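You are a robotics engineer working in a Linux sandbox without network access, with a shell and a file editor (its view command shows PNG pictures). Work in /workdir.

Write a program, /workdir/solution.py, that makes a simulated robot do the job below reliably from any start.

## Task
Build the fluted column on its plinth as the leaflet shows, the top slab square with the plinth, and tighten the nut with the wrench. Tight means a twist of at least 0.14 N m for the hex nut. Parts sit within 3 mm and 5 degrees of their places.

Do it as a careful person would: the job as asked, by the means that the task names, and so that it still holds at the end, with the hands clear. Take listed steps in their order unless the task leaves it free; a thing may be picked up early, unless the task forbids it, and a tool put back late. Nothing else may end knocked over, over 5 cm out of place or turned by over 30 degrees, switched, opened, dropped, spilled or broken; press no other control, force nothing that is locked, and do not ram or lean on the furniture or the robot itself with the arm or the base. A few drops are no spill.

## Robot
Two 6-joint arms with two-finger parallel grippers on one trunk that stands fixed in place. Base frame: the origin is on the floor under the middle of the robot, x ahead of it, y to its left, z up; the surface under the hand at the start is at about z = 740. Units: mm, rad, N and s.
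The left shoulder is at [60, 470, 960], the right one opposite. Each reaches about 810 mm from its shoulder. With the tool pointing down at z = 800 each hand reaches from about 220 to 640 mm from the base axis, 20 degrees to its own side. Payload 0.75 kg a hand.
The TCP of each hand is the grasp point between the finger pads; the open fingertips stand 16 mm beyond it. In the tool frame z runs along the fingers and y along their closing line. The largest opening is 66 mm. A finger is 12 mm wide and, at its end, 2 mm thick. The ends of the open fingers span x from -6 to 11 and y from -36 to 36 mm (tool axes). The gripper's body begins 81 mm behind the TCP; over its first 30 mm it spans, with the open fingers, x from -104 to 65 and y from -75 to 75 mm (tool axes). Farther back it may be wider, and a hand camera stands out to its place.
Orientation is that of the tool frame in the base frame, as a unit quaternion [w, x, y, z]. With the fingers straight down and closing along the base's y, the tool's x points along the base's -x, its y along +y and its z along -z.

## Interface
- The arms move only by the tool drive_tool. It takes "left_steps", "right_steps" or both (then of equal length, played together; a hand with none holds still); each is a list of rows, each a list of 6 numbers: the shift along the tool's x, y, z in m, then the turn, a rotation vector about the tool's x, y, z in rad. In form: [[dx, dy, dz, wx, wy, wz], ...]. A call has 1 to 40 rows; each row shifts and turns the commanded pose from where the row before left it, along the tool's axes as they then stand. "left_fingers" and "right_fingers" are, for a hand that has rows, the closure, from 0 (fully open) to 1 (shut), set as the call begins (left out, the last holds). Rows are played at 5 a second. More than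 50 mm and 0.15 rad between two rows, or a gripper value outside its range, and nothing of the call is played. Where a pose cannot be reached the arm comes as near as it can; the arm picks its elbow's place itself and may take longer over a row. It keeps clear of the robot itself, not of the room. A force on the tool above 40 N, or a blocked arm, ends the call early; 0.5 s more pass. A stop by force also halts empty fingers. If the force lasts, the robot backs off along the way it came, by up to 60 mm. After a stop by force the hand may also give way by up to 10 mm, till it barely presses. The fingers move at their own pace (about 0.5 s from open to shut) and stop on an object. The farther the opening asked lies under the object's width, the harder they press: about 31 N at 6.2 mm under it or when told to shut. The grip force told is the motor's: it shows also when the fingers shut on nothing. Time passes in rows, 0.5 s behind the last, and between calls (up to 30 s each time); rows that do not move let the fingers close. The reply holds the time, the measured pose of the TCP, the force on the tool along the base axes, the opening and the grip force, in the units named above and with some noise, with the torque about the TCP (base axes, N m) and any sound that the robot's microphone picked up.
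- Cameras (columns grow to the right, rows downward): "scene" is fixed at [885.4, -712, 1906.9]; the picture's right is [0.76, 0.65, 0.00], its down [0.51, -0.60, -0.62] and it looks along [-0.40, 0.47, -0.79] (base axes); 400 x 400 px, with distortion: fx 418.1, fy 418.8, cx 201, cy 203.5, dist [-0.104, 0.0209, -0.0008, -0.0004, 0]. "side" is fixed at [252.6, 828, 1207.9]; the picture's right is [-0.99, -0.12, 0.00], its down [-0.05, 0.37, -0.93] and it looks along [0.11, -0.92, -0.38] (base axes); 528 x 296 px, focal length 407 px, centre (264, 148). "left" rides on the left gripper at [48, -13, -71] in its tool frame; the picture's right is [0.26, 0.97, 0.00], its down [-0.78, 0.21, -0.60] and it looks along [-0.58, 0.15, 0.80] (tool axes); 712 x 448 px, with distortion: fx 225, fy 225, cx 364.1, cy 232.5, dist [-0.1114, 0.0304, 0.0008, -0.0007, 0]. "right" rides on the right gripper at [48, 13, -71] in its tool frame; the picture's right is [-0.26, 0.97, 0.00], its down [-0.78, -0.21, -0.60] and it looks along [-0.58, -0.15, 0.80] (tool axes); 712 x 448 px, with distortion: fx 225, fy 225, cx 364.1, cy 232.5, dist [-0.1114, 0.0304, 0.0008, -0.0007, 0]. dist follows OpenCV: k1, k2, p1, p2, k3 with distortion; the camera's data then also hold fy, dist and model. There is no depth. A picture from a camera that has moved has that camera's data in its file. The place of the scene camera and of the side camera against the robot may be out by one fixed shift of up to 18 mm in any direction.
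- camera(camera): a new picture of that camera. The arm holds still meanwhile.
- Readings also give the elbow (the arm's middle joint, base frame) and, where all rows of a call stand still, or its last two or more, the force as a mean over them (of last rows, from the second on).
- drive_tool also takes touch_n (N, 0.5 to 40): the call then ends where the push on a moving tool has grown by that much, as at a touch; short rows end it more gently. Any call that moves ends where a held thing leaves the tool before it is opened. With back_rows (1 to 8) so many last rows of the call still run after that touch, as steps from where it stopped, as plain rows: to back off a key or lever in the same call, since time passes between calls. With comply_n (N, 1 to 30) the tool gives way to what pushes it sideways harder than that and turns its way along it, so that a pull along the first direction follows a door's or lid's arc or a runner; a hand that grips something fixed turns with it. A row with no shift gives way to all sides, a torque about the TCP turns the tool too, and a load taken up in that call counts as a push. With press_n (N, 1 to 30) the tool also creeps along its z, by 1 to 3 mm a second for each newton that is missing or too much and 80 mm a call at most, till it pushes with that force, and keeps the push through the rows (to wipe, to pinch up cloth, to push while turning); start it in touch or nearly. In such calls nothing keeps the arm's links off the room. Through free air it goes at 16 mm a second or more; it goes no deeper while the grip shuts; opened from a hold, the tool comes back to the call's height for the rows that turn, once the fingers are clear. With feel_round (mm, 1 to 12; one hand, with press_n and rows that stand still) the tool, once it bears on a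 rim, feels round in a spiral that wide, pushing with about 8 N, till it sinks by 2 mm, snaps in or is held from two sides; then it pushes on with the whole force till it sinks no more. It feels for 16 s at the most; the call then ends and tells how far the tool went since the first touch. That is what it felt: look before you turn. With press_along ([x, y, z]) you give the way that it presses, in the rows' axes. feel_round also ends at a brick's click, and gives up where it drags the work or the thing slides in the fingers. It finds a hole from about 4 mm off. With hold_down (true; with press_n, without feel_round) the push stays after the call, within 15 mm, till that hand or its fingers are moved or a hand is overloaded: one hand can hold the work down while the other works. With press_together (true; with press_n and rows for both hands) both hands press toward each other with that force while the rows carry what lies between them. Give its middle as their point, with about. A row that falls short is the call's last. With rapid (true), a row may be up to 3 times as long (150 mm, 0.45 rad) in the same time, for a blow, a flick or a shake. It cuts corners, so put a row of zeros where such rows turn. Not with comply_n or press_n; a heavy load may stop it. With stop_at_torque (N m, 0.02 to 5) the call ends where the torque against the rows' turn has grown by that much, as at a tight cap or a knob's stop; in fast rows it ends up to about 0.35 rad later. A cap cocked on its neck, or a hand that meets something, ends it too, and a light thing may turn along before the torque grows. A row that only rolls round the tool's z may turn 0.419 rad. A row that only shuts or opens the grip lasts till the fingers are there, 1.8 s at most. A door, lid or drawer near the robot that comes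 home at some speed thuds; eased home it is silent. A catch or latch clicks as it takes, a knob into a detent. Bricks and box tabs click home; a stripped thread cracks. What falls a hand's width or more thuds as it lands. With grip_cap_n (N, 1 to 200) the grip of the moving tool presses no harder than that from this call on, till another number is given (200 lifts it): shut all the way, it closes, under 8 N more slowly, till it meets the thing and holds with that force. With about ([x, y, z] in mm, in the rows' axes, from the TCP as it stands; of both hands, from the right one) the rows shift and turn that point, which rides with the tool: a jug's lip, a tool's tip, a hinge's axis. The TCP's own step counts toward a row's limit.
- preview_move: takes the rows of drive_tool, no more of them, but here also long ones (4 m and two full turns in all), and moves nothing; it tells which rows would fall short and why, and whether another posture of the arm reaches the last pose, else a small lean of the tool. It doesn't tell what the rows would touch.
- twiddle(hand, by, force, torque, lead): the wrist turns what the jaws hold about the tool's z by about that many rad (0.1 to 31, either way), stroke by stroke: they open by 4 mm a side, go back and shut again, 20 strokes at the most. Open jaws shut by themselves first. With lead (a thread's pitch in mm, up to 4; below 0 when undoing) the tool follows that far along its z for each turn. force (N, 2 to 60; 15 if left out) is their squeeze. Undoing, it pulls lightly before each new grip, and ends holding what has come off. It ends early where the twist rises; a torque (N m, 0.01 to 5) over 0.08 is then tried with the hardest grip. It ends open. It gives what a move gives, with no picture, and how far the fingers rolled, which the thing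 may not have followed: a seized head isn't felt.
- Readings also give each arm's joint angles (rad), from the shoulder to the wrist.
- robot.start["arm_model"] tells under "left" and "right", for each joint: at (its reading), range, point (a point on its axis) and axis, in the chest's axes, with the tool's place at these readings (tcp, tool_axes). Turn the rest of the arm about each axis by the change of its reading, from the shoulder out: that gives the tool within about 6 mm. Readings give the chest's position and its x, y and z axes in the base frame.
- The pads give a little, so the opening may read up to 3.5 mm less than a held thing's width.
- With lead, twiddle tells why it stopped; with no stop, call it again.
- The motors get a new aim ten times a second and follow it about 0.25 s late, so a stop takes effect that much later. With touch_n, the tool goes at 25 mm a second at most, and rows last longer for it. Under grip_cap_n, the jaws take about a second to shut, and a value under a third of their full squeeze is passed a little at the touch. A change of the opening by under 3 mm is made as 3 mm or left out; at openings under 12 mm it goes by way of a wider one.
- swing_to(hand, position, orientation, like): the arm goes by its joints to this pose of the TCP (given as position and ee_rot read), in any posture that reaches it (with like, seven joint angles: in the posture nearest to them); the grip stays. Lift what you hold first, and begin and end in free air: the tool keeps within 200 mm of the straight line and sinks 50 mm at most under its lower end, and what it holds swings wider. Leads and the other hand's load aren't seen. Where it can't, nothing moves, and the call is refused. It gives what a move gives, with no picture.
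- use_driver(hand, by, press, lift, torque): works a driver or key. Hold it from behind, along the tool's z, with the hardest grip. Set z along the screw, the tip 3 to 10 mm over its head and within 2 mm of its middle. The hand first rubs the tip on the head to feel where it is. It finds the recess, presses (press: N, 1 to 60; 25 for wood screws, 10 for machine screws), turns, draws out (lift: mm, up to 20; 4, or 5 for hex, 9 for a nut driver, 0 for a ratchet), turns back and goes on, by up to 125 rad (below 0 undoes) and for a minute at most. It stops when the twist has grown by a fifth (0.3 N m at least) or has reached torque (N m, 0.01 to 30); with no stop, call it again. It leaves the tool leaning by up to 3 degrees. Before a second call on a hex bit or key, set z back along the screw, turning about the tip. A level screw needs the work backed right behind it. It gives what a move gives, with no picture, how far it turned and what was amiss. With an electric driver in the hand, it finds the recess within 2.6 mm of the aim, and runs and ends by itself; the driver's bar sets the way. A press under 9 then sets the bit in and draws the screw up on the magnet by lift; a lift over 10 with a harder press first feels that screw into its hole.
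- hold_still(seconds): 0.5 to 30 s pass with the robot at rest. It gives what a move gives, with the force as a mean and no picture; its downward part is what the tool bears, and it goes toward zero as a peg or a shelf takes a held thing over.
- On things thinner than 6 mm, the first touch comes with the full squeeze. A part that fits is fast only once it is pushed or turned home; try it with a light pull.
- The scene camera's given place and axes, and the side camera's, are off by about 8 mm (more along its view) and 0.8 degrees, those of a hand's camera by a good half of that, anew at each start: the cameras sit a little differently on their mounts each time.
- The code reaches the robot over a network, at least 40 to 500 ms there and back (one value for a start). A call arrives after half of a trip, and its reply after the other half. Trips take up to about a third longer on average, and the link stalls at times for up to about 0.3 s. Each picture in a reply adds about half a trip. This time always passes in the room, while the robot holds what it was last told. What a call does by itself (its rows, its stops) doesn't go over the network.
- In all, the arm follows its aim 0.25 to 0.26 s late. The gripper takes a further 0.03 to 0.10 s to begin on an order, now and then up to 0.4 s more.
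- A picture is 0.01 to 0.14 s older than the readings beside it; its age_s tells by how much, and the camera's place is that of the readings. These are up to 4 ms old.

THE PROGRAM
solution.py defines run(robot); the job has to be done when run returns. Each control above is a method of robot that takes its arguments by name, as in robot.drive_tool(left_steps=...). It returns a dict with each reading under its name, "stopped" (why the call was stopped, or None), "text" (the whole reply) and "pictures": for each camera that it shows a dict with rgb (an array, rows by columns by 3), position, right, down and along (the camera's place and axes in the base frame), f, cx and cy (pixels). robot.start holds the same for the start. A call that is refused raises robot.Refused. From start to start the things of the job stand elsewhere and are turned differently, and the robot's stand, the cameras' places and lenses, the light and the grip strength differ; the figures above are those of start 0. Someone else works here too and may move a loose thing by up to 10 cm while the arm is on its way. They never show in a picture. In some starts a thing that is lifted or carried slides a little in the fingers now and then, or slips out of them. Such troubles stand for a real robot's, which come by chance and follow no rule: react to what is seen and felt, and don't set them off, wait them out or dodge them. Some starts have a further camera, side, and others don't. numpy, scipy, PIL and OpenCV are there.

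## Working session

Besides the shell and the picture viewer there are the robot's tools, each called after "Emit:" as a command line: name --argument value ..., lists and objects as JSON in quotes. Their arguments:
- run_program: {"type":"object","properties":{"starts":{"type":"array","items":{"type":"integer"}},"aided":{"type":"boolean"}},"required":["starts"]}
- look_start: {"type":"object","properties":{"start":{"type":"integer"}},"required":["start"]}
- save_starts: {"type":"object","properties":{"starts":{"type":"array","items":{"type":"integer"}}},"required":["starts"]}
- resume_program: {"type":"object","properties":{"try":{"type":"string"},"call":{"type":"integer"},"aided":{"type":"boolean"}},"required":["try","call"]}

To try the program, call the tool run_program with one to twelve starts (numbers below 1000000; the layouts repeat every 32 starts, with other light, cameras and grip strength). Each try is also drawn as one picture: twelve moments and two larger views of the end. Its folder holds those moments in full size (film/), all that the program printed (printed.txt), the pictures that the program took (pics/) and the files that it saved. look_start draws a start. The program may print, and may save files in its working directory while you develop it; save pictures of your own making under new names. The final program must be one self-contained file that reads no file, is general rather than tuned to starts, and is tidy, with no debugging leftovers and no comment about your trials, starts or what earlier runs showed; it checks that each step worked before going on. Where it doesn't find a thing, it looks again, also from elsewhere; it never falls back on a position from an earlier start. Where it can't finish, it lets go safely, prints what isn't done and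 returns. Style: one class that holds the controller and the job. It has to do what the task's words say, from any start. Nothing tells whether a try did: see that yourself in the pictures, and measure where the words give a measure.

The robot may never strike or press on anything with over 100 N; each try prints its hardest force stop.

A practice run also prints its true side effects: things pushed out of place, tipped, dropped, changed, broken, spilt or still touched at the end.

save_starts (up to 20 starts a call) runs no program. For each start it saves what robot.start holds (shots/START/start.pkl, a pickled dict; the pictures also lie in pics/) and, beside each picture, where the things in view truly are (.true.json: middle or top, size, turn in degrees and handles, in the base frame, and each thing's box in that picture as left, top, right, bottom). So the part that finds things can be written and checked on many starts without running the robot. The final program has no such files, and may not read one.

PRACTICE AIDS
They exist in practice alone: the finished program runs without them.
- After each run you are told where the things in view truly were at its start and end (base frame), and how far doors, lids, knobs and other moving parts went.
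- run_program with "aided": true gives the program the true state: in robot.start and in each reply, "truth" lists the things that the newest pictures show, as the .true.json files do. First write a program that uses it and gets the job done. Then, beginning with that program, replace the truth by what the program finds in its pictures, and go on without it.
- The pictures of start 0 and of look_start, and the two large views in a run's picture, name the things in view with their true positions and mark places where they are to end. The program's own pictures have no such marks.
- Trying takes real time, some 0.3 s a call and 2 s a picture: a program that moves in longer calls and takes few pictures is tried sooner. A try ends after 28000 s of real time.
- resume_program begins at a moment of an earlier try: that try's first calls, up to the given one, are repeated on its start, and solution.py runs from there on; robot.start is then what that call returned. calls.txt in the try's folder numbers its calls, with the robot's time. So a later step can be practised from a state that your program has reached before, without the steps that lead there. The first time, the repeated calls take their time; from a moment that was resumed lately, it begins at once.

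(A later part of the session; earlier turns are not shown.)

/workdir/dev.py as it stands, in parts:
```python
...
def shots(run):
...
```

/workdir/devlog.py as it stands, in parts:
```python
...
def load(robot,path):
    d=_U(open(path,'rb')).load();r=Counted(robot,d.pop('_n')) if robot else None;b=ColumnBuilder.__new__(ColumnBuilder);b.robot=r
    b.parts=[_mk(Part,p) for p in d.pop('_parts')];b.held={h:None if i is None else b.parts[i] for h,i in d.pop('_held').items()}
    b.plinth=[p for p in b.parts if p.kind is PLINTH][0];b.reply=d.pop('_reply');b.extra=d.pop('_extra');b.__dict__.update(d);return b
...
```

```bash
cd /workdir && cat devlog.py dev.py build.py wd.py; cat mock.py t17.py
```

```text
import pickle,time,traceback
np.set_printoptions(precision=2,suppress=True,linewidth=170)
class Counted:
    def __init__(s,robot,n=0): s._r=robot;s.n=n;s.start=robot.start;s.Refused=robot.Refused;s.truth=robot.start.get('truth');s.t=robot.start.get('t',0)
    def __getattr__(s,k):
        f=getattr(s._r,k)
        def g(**a):
            s.n+=1;o=f(**a);s.t=o.get('t',s.t)
            if o.get('stopped') or any('out of reach' in k or 'fall short' in k for k in o): print('   !! call',s.n,k,o.get('stopped'),[k_+': '+str(o[k_])[:150] for k_ in o if 'reach' in k_ or 'short' in k_])
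            for k_ in o:
                if 'sound' in k_ or 'heard' in k_: print('   ~~ call',s.n,k_,o[k_])
            if 'truth' in o: s.truth=o['truth']
            return o
        return g
def pack(views): return [{k:x for k,x in v.__dict__.items() if k not in('tones','clear')} for v in views]

import glob
KIND={'fluted stave':STAVE,'base ring':BASE_RING,'thin neck ring':NECK_RING,'flared ring':FLARED_RING,'square top slab':SLAB,'steel strap':STRAP,'hex nut':NUT,'spanner':SPANNER,'column plinth':PLINTH}
LEAF={0:(607,-260,-7),4:(740,-200,0),38:(700,-275,1),45:(660,-85,5),52:(620,-270,3),63:(700,-140,-3)}
def truth_pose(t):
    k=KIND[t['name']];T=shift(*t['centre'][:2],t['foot_top_z'][0])@rot_z(deg(t['yaw']))
    if k is PLINTH: T=T@rot_z(np.pi/2)
    if k is SPANNER: T=T@shift(76.5,2,1)@rot_z(deg(13.8))
    if k is STAVE and t['tilt']>45: T=shift(*t['centre'])@rot_z(deg(t['yaw']))@rot_y(-np.pi/2)@shift(z=-81)
    return T
def fixtures_for(P,leaf=None):
    x,y,a=leaf or (P[0,3]+200,P[1,3]-220,0)
    return moved(HOLDERS,P)+[solid(shift(P[0,3]-25,P[1,3]+255,755),(135,68,17)),solid(shift(x,y,873)@rot_z(deg(a))@shift(97),(100,213,135))]
def bare_for(b):
    P=b.plinth.pose;b.bare=np.array([(x,y) for x in np.arange(230,760,45) for y in np.arange(-600,601,45)],float)
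    d=b.bare-P[:2,3];b.bare_margin=np.min([d[:,0]+240,440-d[:,0],590-abs(d[:,1])],0)
def mkview_(d):
    v=View.__new__(View);v.__dict__.update(d);return v
def cached_init(b,robot):
    """calibration and parts from an earlier survey of the same start"""
    me=[t['centre'] for t in robot.start['truth']]
    for n in LEAF:
        D,truth,E=pickle.load(open(glob.glob(f'/workdir/runs/00[89]_start{n}/survey.pkl')[0],'rb'))
        if me[0] in [t['centre'] for t in truth] and me[1] in [t['centre'] for t in truth]: break
    else: raise RuntimeError('no survey')
    V=[mkview_(d) for d in D]
    for v in V: v.adopt(E)
    for hand in SIDE:
        q, rise = b.joints(hand), np.clip(1090 - b.tool(hand)[2, 3], 10, 150) / 520
        b.track(hand, list(np.linspace(q, q + np.array([0, -1.4, 0.9, 0, 0.2, 0]) * rise, 8)[1:]), learn=False)
    b.errors=E
    for t in sorted(truth,key=lambda t:t['name']!='column plinth'):
        k=KIND[t['name']];T=truth_pose(t)
        if k is PLINTH: G=np.eye(4)
        if k is not PLINTH: T=G@T;T[2,3]-=0.7
        f=fit_pose(k.mesh,T,V,[4,4,1.5 if k is PLINTH else .5,.001,.001,.1],(6,3,2) if k is PLINTH else (3,2))
        p=Part(k,f.pose);b.parts.append(p)
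        if k is PLINTH: G=f.pose@inv(T);b.plinth=p;p.fitted=p.pose;print('plinth',f.pose[:3,3],np.degrees(heading(f.pose)))
    b.G=G;b.fixtures=fixtures_for(b.plinth.pose,LEAF[n]);b.start_no=n;bare_for(b)
KINDS={k.name:k for k in KIND.values()}
class _P(pickle.Pickler):
    def persistent_id(s,o): return o.name if isinstance(o,Record) and any(o is k for k in KINDS.values()) else None
class _U(pickle.Unpickler):
    def persistent_load(s,n): return KINDS[n]
    def find_class(s,m,n): return globals()[n] if n in('Part','View') else super().find_class(m,n)
def _mk(cls,d):
    o=cls.__new__(cls);o.__dict__.update(d);return o
def save(b,name=None,**extra):
    d={k:v for k,v in b.__dict__.items() if k not in('robot','reply','parts','held','plinth','views')}
    d['_parts']=[dict(p.__dict__) for p in b.parts];d['_held']={h:b.parts.index(p) if p else None for h,p in b.held.items()}
    d['_reply']={k:v for k,v in b.reply.items() if k!='pictures'};d['_n']=b.robot.n;d['_extra']=extra
    _P(open(name or 'ck_%d.pkl'%b.robot.n,'wb')).dump(d)
def load(robot,path):
    d=_U(open(path,'rb')).load();r=Counted(robot,d.pop('_n')) if robot else None;b=ColumnBuilder.__new__(ColumnBuilder);b.robot=r
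    b.parts=[_mk(Part,p) for p in d.pop('_parts')];b.held={h:None if i is None else b.parts[i] for h,i in d.pop('_held').items()}
    b.plinth=[p for p in b.parts if p.kind is PLINTH][0];b.reply=d.pop('_reply');b.extra=d.pop('_extra');b.__dict__.update(d);return b
def six(T): return pose_twist(T)*[1,1,1,57.3,57.3,57.3]
def spy(name,after=None,before=None):
    f=getattr(ColumnBuilder,name)
    def g(b,*a,**k):
        pre=before(b,*a,**k) if before else None
        o=f(b,*a,**k)
        if after:
            m=after(b,o,pre,*a,**k)
            if m is not None: print('%4d %5.0fs %-7s'%(b.robot.n,b.robot.t,name),m,flush=True)
        return o
    setattr(ColumnBuilder,name,g)
SHOTS=[]
def _shot(b,o,pre,*a,**k):
    SHOTS.append(dict(n=b.robot.n,view={k:x for k,x in o.__dict__.items() if k not in('tones','clear','rgb')},errors=b.errors,truth=b.robot.truth,
                      parts=[(p.kind.name,p.pose,p.in_hand,[h for h in SIDE if b.held[h] is p],p.fitted) for p in b.parts]))
    pickle.dump(SHOTS,open('shots.pkl','wb'))
def true_near(b,part):
    c=apply(inv(b.G)@part.pose,part.kind.mesh.middle);L=[t for t in b.robot.truth or [] if KIND.get(t['name']) is part.kind]
    if not L: return ''
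    t=min(L,key=lambda t:np.linalg.norm(t['centre']-c));return 'TRUE c%s yaw %s tilt %s'%(np.array(t['centre'])-c,t['yaw'],t['tilt'])
TRACK=[]
def _pl_before(b,hand,commands,rest=0,**k): return b.read_joints(hand),b.command[hand].copy(),b.robot.t
def _pl_after(b,o,pre,hand,commands,rest=0,**k):
    TRACK.append(dict(n=b.robot.n,hand=hand,q0=pre[0],c0=pre[1],t0=pre[2],t=b.robot.t,commands=np.array(commands),rest=rest,q=b.read_joints(hand),ok=o,opt=k,aim=b.__dict__.get('_aim'),held=b.held[hand] and b.held[hand].kind.name,F=b.reply[hand+'_contact_force'],M=b.reply[hand+'_wrist_torque'],w=b.width(hand)));b._aim=None
def _tr_before(b,hand,path,*a,**k): b._aim=path[-1]-b.errors[hand][:6]
def dump_track(): pickle.dump(TRACK,open('track.pkl','wb'))
def to_file():
    import builtins
    f=open('log.txt','w');globals()['print']=lambda *a,**k:builtins.print(*a,file=f,flush=True)
def spies():
    to_file()
    spy('picture',_shot);spy('play',_pl_after,_pl_before);spy('track',None,_tr_before)
    spy('take',lambda b,o,pre,p,c,**k:'%s %s w%.1f lean %.0f cost %.1f width %.1f at %s'%(p.kind.name,c.hand,c.grasp.width,np.degrees(c.grasp.lean),c.cost,b.width(c.hand),p.pose[:3,3].round()))
    spy('check',lambda b,o,pre,p,*a,**k:'%s score %.2f n%d moved %s'%(p.kind.name,o.score,o.count,six(inv(pre)@o.pose).round(1)),lambda b,p,*a,**k:p.pose)
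    spy('gauge',lambda b,o,pre,h,*a,**k:'score %.2f n%d doubt %s moved %s local %s'%(o.score,o.count,o.doubt[:3].round(1),six(inv(pre)@o.pose).round(1),(apply(b.local,b.tool(h)[:3,3])-b.tool(h)[:3,3]).round(1)),lambda b,h,*a,**k:b.held[h].in_hand)
    spy('guide',lambda b,o,pre,h,P,*a,**k:'z%.1f calls %d off %s F%s'%(P[-1][2,3]-b.plinth.pose[2,3],b.robot.n-pre,(-o*[1,1,1,57.3,57.3,57.3]).round(1),np.round(b.reply[h+'_contact_force'])),lambda b,*a,**k:b.robot.n)
    spy('spot_nut',lambda b,o,pre,h,p:'z%.2f behind %.0f %s'%(p.pose[2,3]-b.plinth.pose[2,3]-STRAP_TOP,np.degrees(o),tr(b,NUT)))
    spy('plan_strokes',lambda b,o,pre,p:'%s lean %.0f sweep %.0f cost %.1f'%(o.hand,np.degrees(o.grasp.lean),np.degrees(o.sweep),o.cost))
    spy('let_go',lambda b,o,pre,h,P:'off %s %s'%((o*[1,1,1,57.3,57.3,57.3]).round(1),true_rel(b,pre)),lambda b,h,P:b.held[h])
def true_rel(b,part):
    c=apply(inv(b.G)@part.pose,part.kind.mesh.middle);L=[t for t in b.robot.truth or [] if KIND.get(t['name']) is part.kind]
    if not L: return ''
    t=min(L,key=lambda t:np.linalg.norm(t['centre']-c));P=apply(inv(b.G),b.plinth.pose[:3,3]);d=np.array(t['centre'])-P.round()
    return 'TRUE %s r%.1f az%.0f yaw %s tilt %s'%(d,np.hypot(*d[:2]),np.degrees(np.arctan2(d[1],d[0])),t['yaw'],t['tilt'])

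def tr(b,kind):
    L=[t for t in b.robot.truth or [] if KIND.get(t['name']) is kind]
    if not L: return 'unseen'
    t=L[0];P=apply(inv(b.G),b.plinth.pose[:3,3]).round();return 'T%s y%s t%s'%(np.array(t['centre'])-P,t['yaw'],t['tilt'])
def fm(b,h,A):
    F=np.array(b.reply.get(h+'_mean force',b.reply[h+'_contact_force']),float);M=np.array(b.reply[h+'_wrist_torque'],float);r=(b.tool(h)[:3,3]-A[:3,3])/1000
    return 'F%s tz%.2f w%.1f g%.1f'%(F.round(0),(M+np.cross(r,F))[2],b.width(h),b.reply[h+'_finger_force'])
import os
os.environ['OPENBLAS_NUM_THREADS']='1'
import glob,pickle,sys,time,json
import build;open('/workdir/v/_all.py','w').write(build.source());exec(compile(build.source(),'/workdir/v/_all.py','exec'))
np.set_printoptions(precision=2,suppress=True,linewidth=170)
def show(im,name='a',s=1):
    if s!=1: im=cv2.resize(im,None,fx=s,fy=s,interpolation=cv2.INTER_CUBIC)
    cv2.imwrite(f'/workdir/v/{name}.png',im[...,::-1] if im.ndim==3 else im)
def grid(ims,n):
    ims=list(ims)
    while len(ims)%n: ims.append(ims[0]*0)
    return np.vstack([np.hstack(ims[i:i+n]) for i in range(0,len(ims),n)])
def mkview(d):
    v=View.__new__(View);v.__dict__.update(d);return v
def views6():
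    D,E=pickle.load(open("/workdir/views6.pkl","rb"));[d.pop("tones",0) for d in D];return [mkview(dict(d,eye=d['pose'][:3,3],tools={d['hand']:d['tool'],OTHER[d['hand']]:shift(0,0,3000)},widths={h:66 for h in SIDE})) for d in D],E

def overlay(v,items,s=3,centre=None,r=None):
    """items: list of (mesh,pose)"""
    im=cv2.resize(v.rgb,None,fx=s,fy=s,interpolation=cv2.INTER_CUBIC)
    for m,T in items:
        e=visible_edges(v,m,T,2.5)
        for u in v.project(apply(T,e.points)): cv2.circle(im,tuple(((u+.5)*s-.5).round().astype(int)),1,(0,0,255),-1)
    if centre is None: return im
    u=np.clip(v.project(np.array(centre,float)),r,[712-r,448-r]).astype(int)
    return im[(u[1]-r)*s:(u[1]+r)*s,(u[0]-r)*s:(u[0]+r)*s]
def fit_shape(make,P,views,fixed=(),reaches=(6,4,3,2,2),blockers=()):
    """make(**P)->(mesh,pose); fits the dict P"""
    P=dict(P);keys=[k for k in P if k not in fixed];P0=dict(P)
    for reach in reaches:
        m,T=make(**P);var=[make(**dict(P,**{k:P[k]+0.05})) for k in keys];A=[];pl=[];we=[]
        for v in views:
            e=visible_edges(v,m,T,3,blockers)
            if not len(e.points): continue
            pt=lambda m,T:v.project(apply(T,m.points[m.edges[e.edge,0]]*(1-e.share[:,None])+m.points[m.edges[e.edge,1]]*e.share[:,None]))
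            A.append(np.array([((pt(*x)-e.pixels)*e.across).sum(1)/0.05 for x in var]).T);a,b=edge_candidates(v,e,reach);pl.append(a);we.append(b)
        A=np.vstack(A);pl=np.vstack(pl);we=np.vstack(we);st=np.zeros(len(keys));d0=np.array([P[k]-P0[k] for k in keys])
        for w in np.geomspace(reach*.55,0.7,7):
            mi,c,sc=nearest_edges(pl,we,A@st,w);Wt=A.T*c/(2*w*w+1);N=Wt@A+np.eye(len(keys))/4;st+=np.linalg.solve(N,Wt@mi-(d0+st)/4)
        for k,x in zip(keys,st): P[k]+=x
    sd=np.sqrt(np.diag(np.linalg.inv(N)))
    print('score %.2f'%sc.mean(),' '.join('%s=%.2f(%.1f)'%(k,P[k],s) for k,s in zip(keys,sd)));return P
def survey(run):
    D,truth,E=pickle.load(open(glob.glob(f'/workdir/runs/*_start{run}/survey.pkl')[0] if isinstance(run,int) else f'/workdir/runs/{run}/survey.pkl','rb'));V=[mkview(d) for d in D]
    for v in V: v.adopt(E)
    return V,truth,E
SURV=[0,4,51,63,38,39,45,52]
def shots(run):
    S=pickle.load(open(f'/workdir/runs/{run}/shots.pkl','rb'));out=[]
    F=sorted([f for f in glob.glob(f'/workdir/runs/{run}/pics/*.png') if not os.path.basename(f).startswith('000') and ('left' in f or 'right' in f)],key=lambda f:int(os.path.basename(f).split('_')[0]))
    for s,f in zip(S,F[len(F)-len(S):]):
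        f=[f]
        v=mkview(dict(s['view'],rgb=np.ascontiguousarray(cv2.imread(f[0])[...,::-1])));v.adopt(s['errors']);v.n=s['n'];v.truth=s['truth'];v.errors=s['errors']
        K={k.name:k for k in (STAVE,BASE_RING,NECK_RING,FLARED_RING,SLAB,STRAP,NUT,SPANNER,PLINTH)}
        v.items=[(K[n],v.tools[h[0]]@ih if h else P,h,ih) for n,P,ih,h,ft in s['parts']];out.append(v)
    return out
def ov(v,s=1.5,**k): 
    im=overlay(v,[(kd.mesh,P) for kd,P,h,ih in v.items],s,**k);cv2.putText(im,'%d %s'%(v.n,v.hand),(5,20),0,.7,(255,255,0),2);return im
def plot(x,y,c,xr,yr,title,gx=.25,gy=.25,W=560,H=330):
    im=np.full((H,W,3),255,np.uint8);X=lambda v:int((v-xr[0])/(xr[1]-xr[0])*W);Y=lambda v:int(H-(v-yr[0])/(yr[1]-yr[0])*H)
    for g in np.arange(-40,41): cv2.line(im,(0,Y(g*gy)),(W,Y(g*gy)),(0,0,0) if g==0 else (220,220,220),1);cv2.line(im,(X(g*gx),0),(X(g*gx),H),(0,0,0) if g==0 else (220,220,220),1)
    for a,b,k in zip(x,y,c): cv2.circle(im,(X(np.clip(a,*xr)),Y(np.clip(b,*yr))),2,k,-1)
    cv2.putText(im,title,(5,20),0,.6,(0,0,0),1);return im
import glob,sys
def source(): return ''.join(open(f).read() for f in sorted(glob.glob('/workdir/src/[1-9]*.py')))
if __name__=='__main__':
    # build.py final | build.py devmain.py [limit]
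    if sys.argv[1]=='final': s=source()
    else: s='WD_LIMIT=%s\n'%(sys.argv[2] if len(sys.argv)>2 else 1500)+"import os\nos.environ['OPENBLAS_NUM_THREADS']='1'\n"+open('wd.py').read()+source()+open('devlog.py').read()+open(sys.argv[1]).read()
    compile(s,'solution.py','exec');open('solution.py','w').write(s);print(len(s.splitlines()),'lines')
import threading as _th, os as _os, sys as _sys, time as _tm, faulthandler as _fh
def _watch(limit=WD_LIMIT):
    _tm.sleep(limit); print('WATCHDOG', flush=True); _fh.dump_traceback(_sys.__stderr__); _os._exit(3)
_th.Thread(target=_watch, daemon=True).start()
from dev import *
exec(open('devlog.py').read())
class Mock:
    class Refused(Exception): pass
    def __init__(s,truth):
        s.T={h:forward(h,posture(h,*PARK)) for h in SIDE};s.w={h:66. for h in SIDE};s.t=0;s.next_width=10;s.start=s.reply();s.start['truth']=truth;s.pics=0
    def reply(s):
        o={'t':s.t,'stopped':None}
        for h in SIDE:
            q=inverse(h,s.T[h]);assert not np.isnan(q).any(),'unreachable'
            o[h+'_joint angles']=np.insert(q,2,0).tolist();o[h+'_position']=s.T[h][:3,3].copy();o[h+'_ee_rot']=np.roll(Rotation.from_matrix(s.T[h][:3,:3]).as_quat(),1);o[h+'_width']=s.w[h];o[h+'_contact_force']=[0,0,0];o[h+'_wrist_torque']=[0,0,0];o[h+'_finger_force']=0
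        return o
    def drive_tool(s,**a):
        for h in SIDE:
            rows=a.get(h+'_steps',[]);assert len(rows)<=40
            for r in rows:
                assert np.linalg.norm(r[:3])<=.05 and np.linalg.norm(r[3:])<=.15,r
                s.T[h]=s.T[h]@twist_pose(np.array(r)*[1e3,1e3,1e3,1,1,1]);s.t+=.2
            if h+'_fingers' in a: s.w[h]=max(66*(1-a[h+'_fingers']),s.next_width)
        s.t+=.8;return s.reply()
    def preview_move(s,**a): s.t+=.3;return {'every row is in reach':1,'t':s.t}
    def swing_to(s,hand,position,orientation,like):
        s.T[hand]=forward(hand,np.delete(like,2));s.t+=1;return s.reply()
    def hold_still(s,seconds): s.t+=seconds;return s.reply()
    def camera(s,camera):
        s.t+=.3;s.pics+=1;return {'t':s.t,'pictures':{camera:dict(rgb=np.zeros((448,712,3),np.uint8),f=225,cx=364,cy=232,dist=[-.11,.03,0,0,0])}}
def layout(n):
    L={}
    for f in glob.glob(f'shots/{n}/pics/*.true.json'):
        for t in json.load(open(f))['things']: L[t['name'],tuple(t['centre'])]=t
    return list(L.values())
def mock_builder(n):
    m=Mock(layout(n));b=ColumnBuilder(Counted(m));b.G=np.eye(4);b.rest_error=lambda h,q,r:np.zeros(6)
    for t in m.start['truth']:
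        if t['name'] not in KIND: continue
        p=Part(KIND[t['name']],truth_pose(t));b.parts.append(p)
        if p.kind is PLINTH: b.plinth=p;p.fitted=p.pose
    b.fixtures=fixtures_for(b.plinth.pose,LEAF.get(n) or LEAF.get(n+32))
    bare_for(b);tk=b.take
    def take(p,c,**k): m.next_width=c.grasp.width;b.log.append('%s%s%+.0f(%.1f)'%(('*' if c.staged else '')+c.hand[0],'' if p.kind is not STAVE else 'B' if c.grasp.width>20 else 'A',np.degrees(c.grasp.lean),c.cost));tk(p,c,**k)
    b.take=take;b.log=[];return b,m
_fit=fit_pose
def fit_pose(mesh,pose,views,*a,**k): return Record(pose=pose,score=.7,count=100,doubt=np.full(6,.1))
def best_fit(mesh,poses,*a,**k): return fit_pose(mesh,poses[0],[])
def why(s,k):
    balls = hand_balls(s.hand, s.kind.grasps[k].width + 2 * s.play);balls[:, 3] += np.minimum(0.06 * (TIP[2] - balls[:, 2]), 8)
    P,r=body_points(s.hand,s.Q[k],balls);C=np.array([distance_to(x,P)-r for x in s.solids]);i,w,j=np.unravel_index(C.argmin(),C.shape)
    return 'bound %.1f room %.1f step %d ball %s solid %s %s'%(s.bound[k],C.min(),w,balls[j] if j<len(balls) else 'arm%d'%(j-len(balls)),s.solids[i].pose[:3,3].round(),s.solids[i].half)
exec(open('mock.py').read())
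for k in('fit_pose','best_fit'): setattr(sys.modules['dev'],k,globals()[k])
for n in map(int,sys.argv[1:]):
    b,m=mock_builder(n);t0=time.process_time()
    def attempt(f,*a):
        try: f(*a)
        except Trouble as e: b.log.append('[%s]'%e)
    attempt(b.fit_base_ring)
    if os.environ.get('STAVES'):
        for k in range(len(b.loose(STAVE))): attempt(b.fit_stave)
    for k,p in enumerate([p for p in b.parts if p.kind is STAVE]): p.pose=p.fitted=b.slot(k)
    b.log.append('|')
    for k,z in ((NECK_RING,COLLAR_TOP),(FLARED_RING,COLLAR_TOP+10),(SLAB,COLLAR_TOP+26)): attempt(b.fit_top_ring,k,z)
    attempt(b.fit_strap);attempt(b.start_nut)
    print(n,b.plinth.pose[:2,3],' '.join(b.log),'calls',b.robot.n,'t %.0f cpu %.0f'%(m.t,time.process_time()-t0),flush=True)
```

```bash
cd /workdir && grep -n "turn\|back\|sweep\|^in \|^out" runs/013_start52/log.txt | cut -c1-330 | tail -45
```

```text
1: 438   638s plan_strokes right lean 0 sweep 180 cost 4.7
31:sweep 90 T[ 41. -93. 209.] y111.0 t5 T[  0.   0. 201.] y91.0 t0
37:in [-6.1 -0.9 -1.2  0.6  2.6 -1.2] T[ 30. -77. 203.] y110.0 t2 T[ -1.   1. 201.] y92.0 t0 F[ -7. -10.  -3.] tz-0.75 w12.7 g30.1
38:635 turn 3 [-3.4 -0.3 -1.8  0.1  0.1 -3.3] S T[ 26. -77. 199.] y107.0 t5 N T[ -1.   1. 201.] y92.0 t0 P T[ -1.   0. 105.] y-90.0 t0 F[13.  8.  1.] tz1.06 w12.7 g30.1
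39:637 turn 6 [ 0.1 -0.4 -0.8  0.1 -0.  -6.2] S T[ 20. -75. 200.] y105.0 t5 N T[ -1.   0. 201.] y92.0 t0 P T[ -1.   0. 105.] y-90.0 t0 F[13.  8.  1.] tz0.92 w12.7 g29.5
40:639 turn 9 [ 0.4 -0.4 -0.6 -0.2 -0.  -9. ] S T[ 16. -76. 200.] y102.0 t5 N T[ -1.   0. 201.] y90.0 t0 P T[ -1.   0. 105.] y-90.0 t0 F[ 7.  5. -2.] tz0.60 w12.7 g30.0
41:641 turn 12 [  0.3  -0.4  -0.3  -0.3  -0.  -11.9] S T[ 13. -76. 200.] y99.0 t5 N T[ -1.   0. 201.] y87.0 t0 P T[ -1.   0. 105.] y-90.0 t0 F[ 8.  6. -2.] tz0.60 w12.7 g30.0
42:643 turn 15 [ -0.1  -0.8  -0.3  -0.2   0.2 -14.7] S T[  9. -77. 200.] y96.0 t5 N T[ -1.   0. 201.] y85.0 t0 P T[ -1.   0. 105.] y-90.0 t0 F[ 9.  6. -0.] tz0.79 w12.7 g29.9
43:645 turn 18 [  0.   -0.7  -0.6  -0.3   0.2 -17.9] S T[  5. -77. 200.] y93.0 t5 N T[ -1.   0. 201.] y81.0 t0 P T[ -1.   0. 105.] y-90.0 t0 F[11.  7.  0.] tz0.85 w12.7 g30.1
44:647 turn 21 [ -0.   -0.7  -0.6  -0.2  -0.1 -20.7] S T[  1. -78. 200.] y90.0 t5 N T[ -1.   0. 201.] y78.0 t0 P T[ -1.   0. 105.] y-90.0 t0 F[ 8.  5. -2.] tz0.63 w12.7 g30.2
45:649 turn 24 [ -0.1  -0.8  -0.8  -0.1  -0.1 -23.7] S T[ -3. -78. 200.] y87.0 t5 N T[ -1.   0. 201.] y76.0 t0 P T[ -1.   0. 105.] y-90.0 t0 F[10.  6. -0.] tz0.76 w12.7 g30.2
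46:651 turn 27 [ -0.3  -0.8  -0.7  -0.2  -0.1 -26.4] S T[ -6. -77. 200.] y85.0 t5 N T[ -1.   0. 201.] y73.0 t0 P T[ -1.   0. 105.] y-90.0 t0 F[10.  6.  1.] tz0.77 w12.7 g30.0
47:653 turn 30 [ -0.3  -0.7  -0.8  -0.1   0.  -29.9] S T[-11. -77. 200.] y81.0 t5 N T[ -1.   0. 201.] y70.0 t0 P T[ -1.   0. 105.] y-90.0 t0 F[10.  6. -1.] tz0.66 w12.7 g30.3
48:655 turn 33 [ -0.4  -0.8  -0.7  -0.1   0.  -32.9] S T[-15. -76. 200.] y78.0 t5 N T[ -1.   0. 201.] y66.0 t0 P T[ -1.   0. 105.] y-90.0 t0 F[11.  7.  0.] tz0.69 w12.7 g29.7
49:657 turn 36 [ -0.3  -1.   -0.7  -0.4  -0.1 -35.7] S T[-19. -76. 199.] y75.0 t5 N T[  0.   0. 201.] y64.0 t0 P T[  0.   0. 105.] y-90.0 t0 F[ 9.  6. -2.] tz0.59 w12.7 g29.8
50:659 turn 39 [ -0.6  -0.9  -0.6  -0.    0.  -38.9] S T[-23. -74. 200.] y72.0 t5 N T[  0.   0. 201.] y61.0 t0 P T[  0.   0. 105.] y-90.0 t0 F[10.  6.  0.] tz0.62 w12.7 g29.3
51:661 turn 42 [ -0.7  -1.   -0.7  -0.2  -0.1 -41.6] S T[-26. -73. 199.] y70.0 t5 N T[  0.   0. 201.] y58.0 t0 P T[  0.   0. 105.] y-90.0 t0 F[ 8.  5. -2.] tz0.57 w12.7 g30.1
52:663 turn 45 [ -0.8  -0.8  -0.7  -0.1   0.1 -44.9] S T[-30. -72. 200.] y66.0 t5 N T[  0.   0. 201.] y55.0 t0 P T[  0.   0. 105.] y-91.0 t0 F[11.  6.  1.] tz0.56 w12.7 g29.4
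53:665 turn 48 [ -1.   -0.9  -0.6  -0.1  -0.2 -47.5] S T[-33. -71. 199.] y64.0 t5 N T[  0.   0. 201.] y52.0 t0 P T[  0.   0. 105.] y-91.0 t0 F[ 9.  5. -0.] tz0.56 w12.7 g29.9
54:667 turn 51 [ -1.   -0.7  -0.6  -0.2  -0.  -50.7] S T[-37. -69. 199.] y61.0 t5 N T[  0.   0. 201.] y49.0 t0 P T[  0.   0. 105.] y-91.0 t0 F[11.  7. -0.] tz0.50 w12.7 g29.8
55:669 turn 54 [ -1.3  -0.8  -0.7  -0.2   0.3 -53.6] S T[-40. -67. 200.] y58.0 t5 N T[  0.   0. 201.] y46.0 t0 P T[  0.   0. 105.] y-91.0 t0 F[11.  7.  0.] tz0.52 w12.7 g30.0
56:671 turn 57 [ -1.3  -0.9  -0.8  -0.3  -0.  -56.5] S T[-44. -65. 199.] y55.0 t5 N T[  0.   0. 201.] y43.0 t0 P T[  0.   0. 105.] y-91.0 t0 F[10.  6. -0.] tz0.51 w12.7 g30.2
57:673 turn 60 [ -1.2  -1.   -0.5  -0.    0.  -59.4] S T[-47. -63. 200.] y52.0 t5 N T[  0.   0. 201.] y40.0 t0 P T[  0.   0. 105.] y-91.0 t0 F[ 6.  3. -2.] tz0.42 w12.7 g30.0
58:675 turn 63 [ -1.4  -1.   -0.5  -0.3  -0.2 -62.6] S T[-50. -60. 199.] y49.0 t5 N T[  0.   0. 201.] y37.0 t0 P T[  0.   0. 105.] y-91.0 t0 F[ 8.  4. -0.] tz0.42 w12.7 g30.3
59:677 turn 66 [ -1.9  -0.8  -0.3  -0.3   0.  -65.7] S T[-53. -57. 200.] y46.0 t5 N T[  0.   0. 201.] y34.0 t0 P T[  0.   0. 105.] y-91.0 t0 F[10.  7.  0.] tz0.33 w12.7 g29.7
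60:679 turn 69 [ -1.8  -0.8  -0.   -0.2   0.1 -68.5] S T[-56. -55. 200.] y44.0 t5 N T[  0.   0. 201.] y32.0 t0 P T[  0.   0. 105.] y-91.0 t0 F[ 8.  5. -1.] tz0.35 w12.7 g30.1
61:681 turn 72 [ -1.5  -0.8  -0.   -0.2   0.2 -71.2] S T[-58. -52. 200.] y41.0 t5 N T[  0.   0. 201.] y29.0 t0 P T[  0.   0. 105.] y-91.0 t0 F[ 8.  4. -2.] tz0.37 w12.7 g30.1
62:683 turn 75 [ -2.   -0.6  -0.1  -0.3   0.1 -74.5] S T[-61. -49. 200.] y38.0 t5 N T[  0.   0. 201.] y26.0 t0 P T[  0.   0. 105.] y-91.0 t0 F[ 8.  4. -1.] tz0.30 w12.7 g30.4
63:685 turn 78 [ -2.2  -1.    1.3  -0.3  -0.  -77.2] S T[-63. -46. 201.] y35.0 t4 N T[  0.   0. 201.] y24.0 t0 P T[  0.   0. 105.] y-91.0 t0 F[-2. -6. -6.] tz0.58 w12.7 g30.1
64:687 turn 81 [ -2.2  -0.8   0.2  -0.1  -0.  -80.1] S T[-65. -43. 200.] y32.0 t5 N T[  0.   0. 201.] y21.0 t0 P T[  0.   0. 105.] y-91.0 t0 F[ -6. -10.  -1.] tz0.69 w12.7 g30.0
65:689 turn 84 [ -1.8  -1.1   0.   -0.2   0.2 -83. ] S T[-67. -39. 200.] y30.0 t5 N T[  0.   1. 201.] y18.0 t0 P T[  0.   0. 105.] y-91.0 t0 F[ -8. -11.  -3.] tz0.80 w12.9 g29.8
66:691 turn 87 [ -2.1  -0.9   0.   -0.2   0.2 -85.9] S T[-69. -36. 200.] y27.0 t5 N T[  0.   1. 201.] y15.0 t0 P T[  0.   0. 105.] y-91.0 t0 F[-5. -9. -2.] tz0.77 w12.9 g29.8
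67:693 turn 90 [ -2.1  -0.8  -0.4  -0.1  -0.  -88.8] S T[-71. -32. 200.] y24.0 t5 N T[  0.   1. 201.] y12.0 t0 P T[  0.   0. 105.] y-91.0 t0 F[-5. -9. -2.] tz0.77 w12.9 g29.8
68:695 back 87 [ -1.3   1.1  -1.7   0.3   0.3 -87.2] S T[-71. -35. 199.] y24.0 t5 N T[  0.   0. 201.] y12.0 t0 P T[  0.   0. 105.] y-91.0 t0 F[ 7.  7. -1.] tz-0.25 w12.7 g29.7
69:697 back 84 [ -0.8   0.4  -0.9   0.2   0.2 -84.3] S T[-69. -37. 200.] y27.0 t5 N T[  0.   0. 201.] y12.0 t0 P T[  0.   0. 105.] y-91.0 t0 F[ 4.  4. -1.] tz-0.11 w12.7 g29.9
70:699 back 81 [ -1.   -0.   -1.6   0.1   0.2 -81.4] S T[-67. -40. 199.] y30.0 t5 N T[  0.   0. 201.] y12.0 t0 P T[  0.   0. 105.] y-91.0 t0 F[ 7.  7. -0.] tz-0.25 w12.7 g30.2
71:701 back 78 [ -0.2  -0.6  -1.3   0.1  -0.1 -78.8] S T[-65. -43. 199.] y32.0 t5 N T[  0.   0. 201.] y13.0 t0 P T[  0.   0. 105.] y-90.0 t0 F[7. 8. 0.] tz-0.35 w12.7 g29.1
73:out T[  0.   0. 201.] y14.0 t0 T[  0.   0. 105.] y-90.0 t0
```

```bash
cd /workdir && cat t45.py && python3 t45.py 2>&1 | tail -45; sed -n 1,30p runs/013_start52/log.txt | cut -c1-200
```

```text
from dev import *
exec(open('devlog.py').read())
S=pickle.load(open('runs/013_start52/shots.pkl','rb'));last=None
for s in S:
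    d={t['name']:t['yaw'] for t in s['truth']};x=[d.get(k) for k in('square top slab','steel strap','flared ring','thin neck ring','column plinth')]
    if x!=last: print(s['n'],x,d.get('hex nut'));last=x
T=pickle.load(open('runs/013_start52/track.pkl','rb'));h='right'
A=[];B=[]
for t in T:
    if not len(t['commands']): continue
    J=jacobian(h,t['q']);t['tau']=J.T@np.r_[np.array(t['F'])/1000,t['M']];t['e']=t['q']-t['commands'][-1];A.append(t['e']);B.append(t['tau'])
A=np.array(A);B=np.array(B)
for j in range(6):
    X=np.c_[A[:,j],np.ones(len(A))];c=np.linalg.lstsq(X,B[:,j],rcond=None)[0];print(j,c,(B[:,j]-X@c).std(),B[:,j].std())
for t in T:
    if t['n']>=630 and t['n']<=701 and 'e' in t: print(t['n'],np.degrees(t['e']).round(2),t['tau'].round(2),np.sign(t['commands'][-1]-t['commands'][max(-2,-len(t['commands']))]).astype(int),np.degrees(t['q']).round(1))
693 [86.0, 85.0, -29.0, -91.0, -91.0] 12.0
701 [86.0, 85.0, -28.0, -90.0, -90.0] 13.0
0 [105.33  -0.16] 0.3794734167803824 0.5128040894666344
1 [13.51 -0.3 ] 1.5098714110921565 1.531859506007371
2 [183.33  -0.95] 2.033243567046223 2.485036155833558
3 [33.12  0.05] 0.19488073253340826 0.21685337677666983
4 [-38.    -0.48] 1.9322011287758183 1.9411388429048817
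5 [9.64 0.  ] 0.041884110762654546 0.08030586602608669
630 [ 0.2   2.76 -0.07 -0.21 -0.05 -0.07] [ 0.51 -0.48 -3.27  0.03 -3.02 -0.01] [0 0 0 0 0 0] [ 34.6  37.4  55.   -5.2  89.3 -73.9]
631 [-0.67  0.5   0.66 -0.54  0.    0.09] [-1.91  1.14  2.53 -0.56  1.83  0.03] [ 1  1 -1  0  1  1] [ 35.7  37.9  53.9  -5.5  90.3 -72.2]
632 [-0.72  0.53  0.59 -0.63  0.02  0.14] [-2.33  1.38  3.01 -0.68  2.11 -0.01] [0 0 0 0 0 0] [ 35.8  37.9  53.8  -5.6  90.3 -72.2]
634 [-0.05  2.87 -0.07 -0.47  0.35 -0.17] [-0.83 -0.17 -2.96 -0.44 -2.58  0.  ] [ 0 -1  1  1 -1  1] [ 35.1  36.5  57.1  -3.1  87.8 -70.9]
636 [-0.06  2.87 -0.28 -0.3   0.48  0.03] [-0.34 -0.02 -3.36 -0.26 -2.98  0.1 ] [ 1 -1  1  1 -1  1] [ 35.5  35.4  58.8  -2.9  87.  -67.7]
638 [-0.02  2.66  0.01 -0.28  0.13 -0.08] [-0.39  1.37 -0.7  -0.31 -1.45 -0.02] [ 1 -1  1  0 -1  1] [ 35.7  34.2  60.9  -2.8  85.7 -64.7]
640 [-0.02  2.54  0.12 -0.25 -0.   -0.22] [ 0.65  1.94 -0.28  0.15 -1.35  0.03] [ 1 -1  1  0 -1  1] [ 35.8  33.1  62.7  -2.8  84.7 -61.8]
642 [-0.    2.82 -0.45 -0.37  0.42 -0.38] [-0.37  0.38 -1.97 -0.32 -1.96 -0.09] [ 1 -1  1  0 -1  1] [ 36.   32.5  63.8  -2.9  84.3 -58.8]
644 [ 0.04  2.58 -0.02 -0.59  0.06 -0.11] [-0.16 -0.6  -3.63 -0.18 -2.74 -0.01] [ 1 -1  1  1 -1  1] [ 36.2  31.4  65.7  -2.9  83.1 -55.4]
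646 [-0.11  2.66 -0.14 -0.27  0.12 -0.47] [ 0.09  0.66 -1.47 -0.11 -1.66 -0.03] [ 1 -1  1  1 -1  1] [ 36.3  30.6  67.1  -2.6  82.4 -52.6]
648 [-0.12  2.75 -0.3  -0.26  0.28 -0.54] [ 0.24  0.02 -2.67  0.01 -2.28 -0.07] [ 1 -1  1  0 -1  1] [ 36.5  29.9  68.3  -2.6  81.8 -49.4]
650 [-0.18  2.76 -0.37 -0.24  0.27 -0.9 ] [-0.29 -0.17 -2.74 -0.29 -2.11 -0.11] [ 1 -1  1  0 -1  1] [ 36.7  29.1  69.6  -2.6  81.1 -46.6]
652 [-0.09  2.67 -0.27 -0.34  0.31 -0.29] [-0.14  0.79 -1.86 -0.12 -1.96 -0.03] [ 1 -1  1  0 -1  1] [ 37.1  28.3  70.9  -2.7  80.5 -42.7]
654 [-0.09  2.66 -0.31 -0.36  0.36 -0.27] [-0.86 -0.23 -2.95 -0.36 -2.18 -0.04] [ 1 -1  1  0 -1  1] [ 37.4  27.6  72.   -2.7  79.9 -39.4]
656 [-0.11  2.51 -0.03 -0.37 -0.08 -0.46] [ 0.26  0.49 -1.87  0.06 -1.79 -0.09] [ 1 -1  1  0 -1  1] [ 37.7  26.8  73.4  -2.7  78.8 -36.3]
658 [-0.15  2.68 -0.43 -0.35  0.49 -0.29] [-0.52  0.04 -2.74 -0.23 -2.19 -0.09] [ 1 -1  1  0 -1  1] [ 38.1  26.4  74.   -2.7  78.8 -32.8]
660 [-0.21  2.56 -0.18 -0.37  0.11 -0.69] [-0.37  0.62 -1.65 -0.37 -1.64 -0.16] [ 1 -1  1  0 -1  1] [ 38.4  25.7  75.2  -2.7  77.9 -29.8]
662 [-0.13  2.63 -0.4  -0.54  0.47 -0.27] [-0.61 -0.   -3.02 -0.27 -2.28 -0.04] [ 1 -1  1  0 -1  1] [ 38.9  25.3  75.8  -2.9  77.8 -26. ]
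664 [-0.3   2.55 -0.24 -0.37  0.22 -0.88] [-0.73 -0.12 -2.81 -0.42 -2.16 -0.13] [ 1 -1  1  0 -1  1] [ 39.1  24.7  76.8  -2.7  77.1 -23.2]
666 [-0.2   2.47 -0.14 -0.18  0.16 -0.6 ] [-0.55  0.63 -2.27 -0.2  -2.   -0.05] [ 1 -1  1 -1 -1  1] [ 39.7  24.2  77.6  -2.9  76.6 -19.4]
668 [-0.14  2.58 -0.4  -0.51  0.48 -0.51] [-0.5   0.05 -3.05 -0.26 -2.29 -0.12] [ 1 -1  1  0 -1  1] [ 40.2  24.   77.9  -3.3  76.5 -15.9]
670 [-0.24  2.46 -0.13 -0.54  0.12 -0.75] [-0.19  0.23 -3.02 -0.23 -2.37 -0.17] [ 1 -1  1  0 -1  1] [ 40.6  23.5  78.7  -3.2  75.7 -12.6]
672 [-0.3   2.62 -0.5  -0.54  0.56 -0.93] [-0.59  0.82 -1.11 -0.33 -1.31 -0.18] [ 1 -1  1  0 -1  1] [41.  23.4 78.8 -3.2 75.9 -9.3]
674 [-0.31  2.38 -0.05 -0.61  0.02 -0.81] [-0.81  0.19 -2.13 -0.39 -1.68 -0.17] [ 1 -1  1  0 -1  1] [41.5 22.9 79.7 -3.3 75.  -5.7]
676 [-0.25  2.36 -0.1  -0.3   0.17 -0.56] [-0.57  0.79 -2.6  -0.34 -2.27 -0.13] [ 1 -1  1 -1 -1  1] [42.1 22.7 79.9 -3.6 74.9 -1.9]
678 [-0.3   2.44 -0.31 -0.43  0.44 -0.89] [-0.55  0.85 -1.48 -0.45 -1.39 -0.2 ] [ 1 -1  1  0 -1  1] [42.5 22.6 79.9 -3.7 75.   1.3]
680 [-0.3   2.47 -0.39 -0.58  0.56 -1.12] [-0.87  0.88 -1.53 -0.62 -1.46 -0.24] [ 1 -1  1  0 -1  1] [43.1 22.6 80.  -3.9 74.9  4.7]
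682 [-0.29  2.35 -0.14 -0.76  0.32 -0.81] [-0.83  0.82 -1.65 -0.61 -1.52 -0.17] [ 1 -1  1  0 -1  1] [43.6 22.4 80.3 -4.1 74.5  8.5]
684 [-0.41  2.33  0.67 -0.58  0.42 -1.3 ] [-0.9   3.12  3.29 -0.59  1.05 -0.32] [ 1  0 -1  0  0  1] [44.  22.4 80.1 -4.1 74.6 11.6]
686 [-0.48  0.3   0.82 -0.63  0.25 -1.48] [-1.16  0.2   3.04 -0.61  2.17 -0.31] [ 1  1 -1  0  0  1] [44.5 22.5 80.1 -4.2 74.5 15. ]
688 [-0.38  0.46  0.59 -0.27  0.45 -1.42] [-0.57  1.36  3.85 -0.34  2.19 -0.36] [ 1  1 -1 -1  0  1] [45.1 22.8 79.7 -4.5 74.7 18.6]
690 [-0.4   0.38  0.73 -0.48  0.59 -1.48] [-1.21  1.18  3.6  -0.76  2.33 -0.37] [ 1  1 -1  0  0  1] [45.6 22.9 79.6 -4.7 74.6 22.1]
692 [-0.48  0.28  0.98 -0.49  0.37 -1.72] [-0.72  0.54  3.02 -0.39  2.11 -0.3 ] [ 1  1 -1  0  0  1] [46.  23.  79.5 -4.7 74.4 25.4]
694 [ 0.1   2.41 -0.03 -0.29 -0.21  0.07] [-0.19  0.2  -2.26 -0.22 -1.96  0.01] [-1 -1  1  1  0 -1] [45.8 22.8 79.8 -4.5 74.6 23.5]
696 [ 0.18  2.45 -0.23 -0.16  0.63  0.24] [ 0.18  1.03 -0.64 -0.02 -0.99 -0.02] [-1 -1  1  0  0 -1] [45.4 22.7 79.9 -4.4 74.7 20.1]
698 [ 0.21  2.52 -0.2  -0.43  0.47  0.43] [ 0.52  0.11 -2.22  0.11 -1.65  0.03] [-1 -1  1  1  0 -1] [44.9 22.7 80.1 -4.3 74.5 16.8]
700 [ 0.26  2.53 -0.23 -0.2   0.38  0.84] [-0.01  0.02 -2.44  0.09 -1.73  0.14] [-1 -1  1  1  0 -1] [44.4 22.6 80.2 -3.9 74.4 13.6]
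 438   638s plan_strokes right lean 0 sweep 180 cost 4.7
 447   653s spot_nut z6.46 behind -0 T[ -1.  -1. 208.] y-47.0 t0
 455   674s spot_nut z5.83 behind -1 T[  0.  -1. 207.] y136.0 t0
 461   692s spot_nut z4.62 behind 1 T[  0.  -1. 207.] y-44.0 t0
 469   712s spot_nut z3.82 behind 1 T[ -1.  -1. 206.] y136.0 t0
 476   730s spot_nut z3.25 behind 1 T[ -1.  -1. 206.] y-44.0 t0
 483   749s spot_nut z2.48 behind -1 T[ -1.  -1. 205.] y136.0 t0
 490   772s spot_nut z1.87 behind -0 T[ -1.  -1. 204.] y-44.0 t0
 496   793s spot_nut z1.50 behind -0 T[ -1.  -1. 204.] y136.0 t0
 503   815s spot_nut z1.08 behind -3 T[ -1.  -1. 203.] y-44.0 t0
 509   835s spot_nut z0.65 behind -0 T[ -1.  -1. 202.] y135.0 t0
 515   844s spot_nut z0.50 behind 1 T[ -1.  -1. 202.] y105.0 t0
 521   855s spot_nut z0.70 behind -1 T[  0.   0. 202.] y75.0 t0
 527   864s spot_nut z0.55 behind 2 T[  0.  -1. 202.] y45.0 t0
 533   871s spot_nut z0.06 behind 2 T[ -1.   0. 202.] y15.0 t0
 541   882s spot_nut z0.27 behind -0 T[ -1.   0. 202.] y-15.0 t0
 547   894s spot_nut z0.22 behind 3 T[ -1.   0. 202.] y-45.0 t0
 553   906s spot_nut z0.05 behind 1 T[ -1.   0. 202.] y-74.0 t0
 559   918s spot_nut z-0.26 behind -2 T[ -1.  -1. 202.] y-105.0 t0
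 566   927s spot_nut z-0.05 behind 1 T[  0.   0. 201.] y-135.0 t0
 574   937s spot_nut z-0.15 behind -0 T[  0.   1. 201.] y-165.0 t0
 582   947s spot_nut z-0.24 behind -1 T[  0.   0. 201.] y165.0 t0
 588   959s spot_nut z-0.52 behind 0 T[  0.   0. 201.] y135.0 t0
 594   968s spot_nut z-0.74 behind 3 T[  0.   0. 201.] y106.0 t0
 600   977s spot_nut z0.01 behind 19 T[  0.   0. 201.] y91.0 t0
 606   986s spot_nut z0.45 behind 19 T[  0.   0. 201.] y91.0 t0
 611   996s check   spanner score 0.54 n200 moved [-1.  -0.9  0.4 -0.  -0.   0.1]
 613   998s check   spanner score 0.58 n413 moved [ 0.  -0.1  0.8 -0.  -0.   0. ]
 616  1003s take    spanner right w12.5 lean 0 cost 3.0 width 12.7 at [ 287. -133.  753.]
 621  1014s gauge   score 0.65 n145 doubt [0.2 0.3 0.6] moved [ 0.5  0.3  2.  -2.   0.4 -0.1] local [-1.   1.1  0.2]
```

```bash
cd /workdir && python3 t45.py 2>&1 | head -24; python3 - <<'E'
import pickle
S=pickle.load(open('/workdir/runs/013_start52/shots.pkl','rb'))
for s in S:
    if s['n'] in (447,606,633,645,663,675,693,701) or s is S[-1]:
        print(s['n'],[(t['centre'],t['yaw'],t['tilt']) for t in s['truth'] if t['name']=='fluted stave'],[(t['name'][:6],t['centre'],t['foot_top_z']) for t in s['truth'] if t['name'] in('square top slab','steel strap')])
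E
```

```text
447 [91.0, 90.0, -24.0, -87.0, -90.0] -47.0
455 [91.0, 91.0, -24.0, -87.0, -90.0] 136.0
461 [91.0, 91.0, -24.0, -86.0, -90.0] -44.0
496 [91.0, 91.0, -24.0, -87.0, -90.0] 136.0
503 [91.0, 90.0, -24.0, -87.0, -90.0] -44.0
509 [90.0, 90.0, -24.0, -87.0, -90.0] 135.0
515 [90.0, 90.0, -25.0, -87.0, -90.0] 105.0
521 [90.0, 90.0, -25.0, -88.0, -90.0] 75.0
527 [90.0, 90.0, -25.0, -87.0, -90.0] 45.0
574 [90.0, 90.0, -24.0, -87.0, -90.0] -165.0
582 [90.0, 89.0, -25.0, -88.0, -90.0] 165.0
588 [90.0, 89.0, -25.0, -88.0, -91.0] 135.0
594 [89.0, 89.0, -25.0, -88.0, -91.0] 106.0
600 [90.0, 89.0, -25.0, -88.0, -90.0] 91.0
633 [90.0, 89.0, -25.0, -87.0, -90.0] 92.0
649 [90.0, 89.0, -25.0, -88.0, -90.0] 76.0
651 [89.0, 89.0, -25.0, -88.0, -90.0] 73.0
657 [89.0, 88.0, -26.0, -88.0, -90.0] 64.0
663 [88.0, 88.0, -26.0, -89.0, -91.0] 55.0
665 [88.0, 87.0, -26.0, -89.0, -91.0] 52.0
667 [88.0, 87.0, -27.0, -89.0, -91.0] 49.0
673 [87.0, 87.0, -27.0, -89.0, -91.0] 40.0
675 [87.0, 86.0, -27.0, -89.0, -91.0] 37.0
677 [87.0, 86.0, -27.0, -90.0, -91.0] 34.0
447 [([439.0, -86.0, 849.0], 135.0, 0), ([489.0, -136.0, 849.0], -45.0, 0), ([465.0, -75.0, 849.0], 90.0, 0), ([439.0, -137.0, 849.0], -134.0, 0), ([464.0, -146.0, 849.0], -89.0, 0), ([499.0, -111.0, 849.0], 0.0, 0), ([489.0, -86.0, 849.0], 45.0, 0), ([429.0, -112.0, 849.0], -179.0, 0)] [('square', [463.0, -111.0, 926.0], [919.0, 933.0]), ('steel ', [464.0, -111.0, 935.0], [933.0, 938.0])]
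606 [([441.0, -85.0, 849.0], 135.0, 0), ([490.0, -135.0, 849.0], -46.0, 0), ([466.0, -75.0, 849.0], 89.0, 0), ([440.0, -136.0, 849.0], -135.0, 0), ([464.0, -146.0, 849.0], -90.0, 0), ([500.0, -111.0, 849.0], -1.0, 0), ([490.0, -86.0, 849.0], 44.0, 0), ([429.0, -111.0, 849.0], 180.0, 0)] [('square', [464.0, -111.0, 926.0], [919.0, 933.0]), ('steel ', [464.0, -110.0, 935.0], [933.0, 938.0])]
633 [([440.0, -84.0, 849.0], 135.0, 0), ([490.0, -134.0, 849.0], -45.0, 0), ([465.0, -74.0, 849.0], 89.0, 0), ([440.0, -135.0, 849.0], -135.0, 0), ([464.0, -145.0, 849.0], -90.0, 0), ([500.0, -109.0, 849.0], 0.0, 0), ([490.0, -85.0, 849.0], 44.0, 0), ([429.0, -111.0, 849.0], -180.0, 0)] [('square', [464.0, -110.0, 926.0], [919.0, 933.0]), ('steel ', [464.0, -109.0, 935.0], [933.0, 938.0])]
645 [([440.0, -84.0, 849.0], 135.0, 0), ([490.0, -135.0, 849.0], -45.0, 0), ([465.0, -75.0, 849.0], 89.0, 0), ([440.0, -136.0, 849.0], -135.0, 0), ([464.0, -146.0, 849.0], -90.0, 0), ([500.0, -110.0, 849.0], 0.0, 0), ([490.0, -85.0, 849.0], 44.0, 0), ([429.0, -111.0, 849.0], -180.0, 0)] [('square', [464.0, -111.0, 926.0], [919.0, 933.0]), ('steel ', [464.0, -110.0, 935.0], [933.0, 938.0])]
663 [([441.0, -84.0, 849.0], 134.0, 0), ([490.0, -136.0, 849.0], -46.0, 0), ([466.0, -75.0, 849.0], 88.0, 0), ([439.0, -136.0, 849.0], -136.0, 1), ([464.0, -146.0, 849.0], -91.0, 0), ([500.0, -111.0, 849.0], -1.0, 0), ([490.0, -86.0, 849.0], 44.0, 0), ([429.0, -111.0, 849.0], 179.0, 0)] [('square', [464.0, -111.0, 926.0], [919.0, 933.0]), ('steel ', [464.0, -111.0, 935.0], [933.0, 938.0])]
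675 [([441.0, -84.0, 849.0], 134.0, 0), ([490.0, -136.0, 849.0], -47.0, 0), ([466.0, -75.0, 849.0], 88.0, 0), ([439.0, -136.0, 849.0], -136.0, 1), ([464.0, -146.0, 849.0], -91.0, 0), ([500.0, -111.0, 849.0], -1.0, 0), ([491.0, -86.0, 849.0], 43.0, 0), ([429.0, -110.0, 849.0], 179.0, 0)] [('square', [464.0, -111.0, 926.0], [919.0, 933.0]), ('steel ', [464.0, -111.0, 935.0], [933.0, 938.0])]
693 [([441.0, -83.0, 849.0], 134.0, 0), ([489.0, -136.0, 849.0], -47.0, 0), ([467.0, -75.0, 849.0], 88.0, 0), ([439.0, -135.0, 849.0], -137.0, 0), ([464.0, -146.0, 849.0], -92.0, 0), ([500.0, -111.0, 849.0], -1.0, 0), ([491.0, -86.0, 849.0], 43.0, 0), ([429.0, -110.0, 849.0], 179.0, 0)] [('square', [464.0, -110.0, 926.0], [918.0, 933.0]), ('steel ', [464.0, -110.0, 935.0], [933.0, 938.0])]
701 [([441.0, -85.0, 849.0], 134.0, 0), ([490.0, -136.0, 849.0], -47.0, 0), ([466.0, -75.0, 849.0], 89.0, 0), ([440.0, -136.0, 849.0], -136.0, 0), ([465.0, -146.0, 849.0], -91.0, 0), ([501.0, -111.0, 849.0], 0.0, 0), ([491.0, -86.0, 849.0], 44.0, 0), ([430.0, -111.0, 849.0], 179.0, 0)] [('square', [465.0, -111.0, 926.0], [918.0, 933.0]), ('steel ', [465.0, -111.0, 935.0], [933.0, 938.0])]
712 [([441.0, -84.0, 849.0], 135.0, 0), ([489.0, -135.0, 849.0], -47.0, 0), ([466.0, -74.0, 849.0], 89.0, 0), ([439.0, -135.0, 849.0], -136.0, 0), ([464.0, -145.0, 849.0], -91.0, 0), ([500.0, -111.0, 849.0], 0.0, 0), ([490.0, -85.0, 849.0], 44.0, 0), ([429.0, -110.0, 849.0], 180.0, 0)] [('square', [464.0, -110.0, 926.0], [918.0, 933.0]), ('steel ', [464.0, -110.0, 935.0], [933.0, 938.0])]
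```

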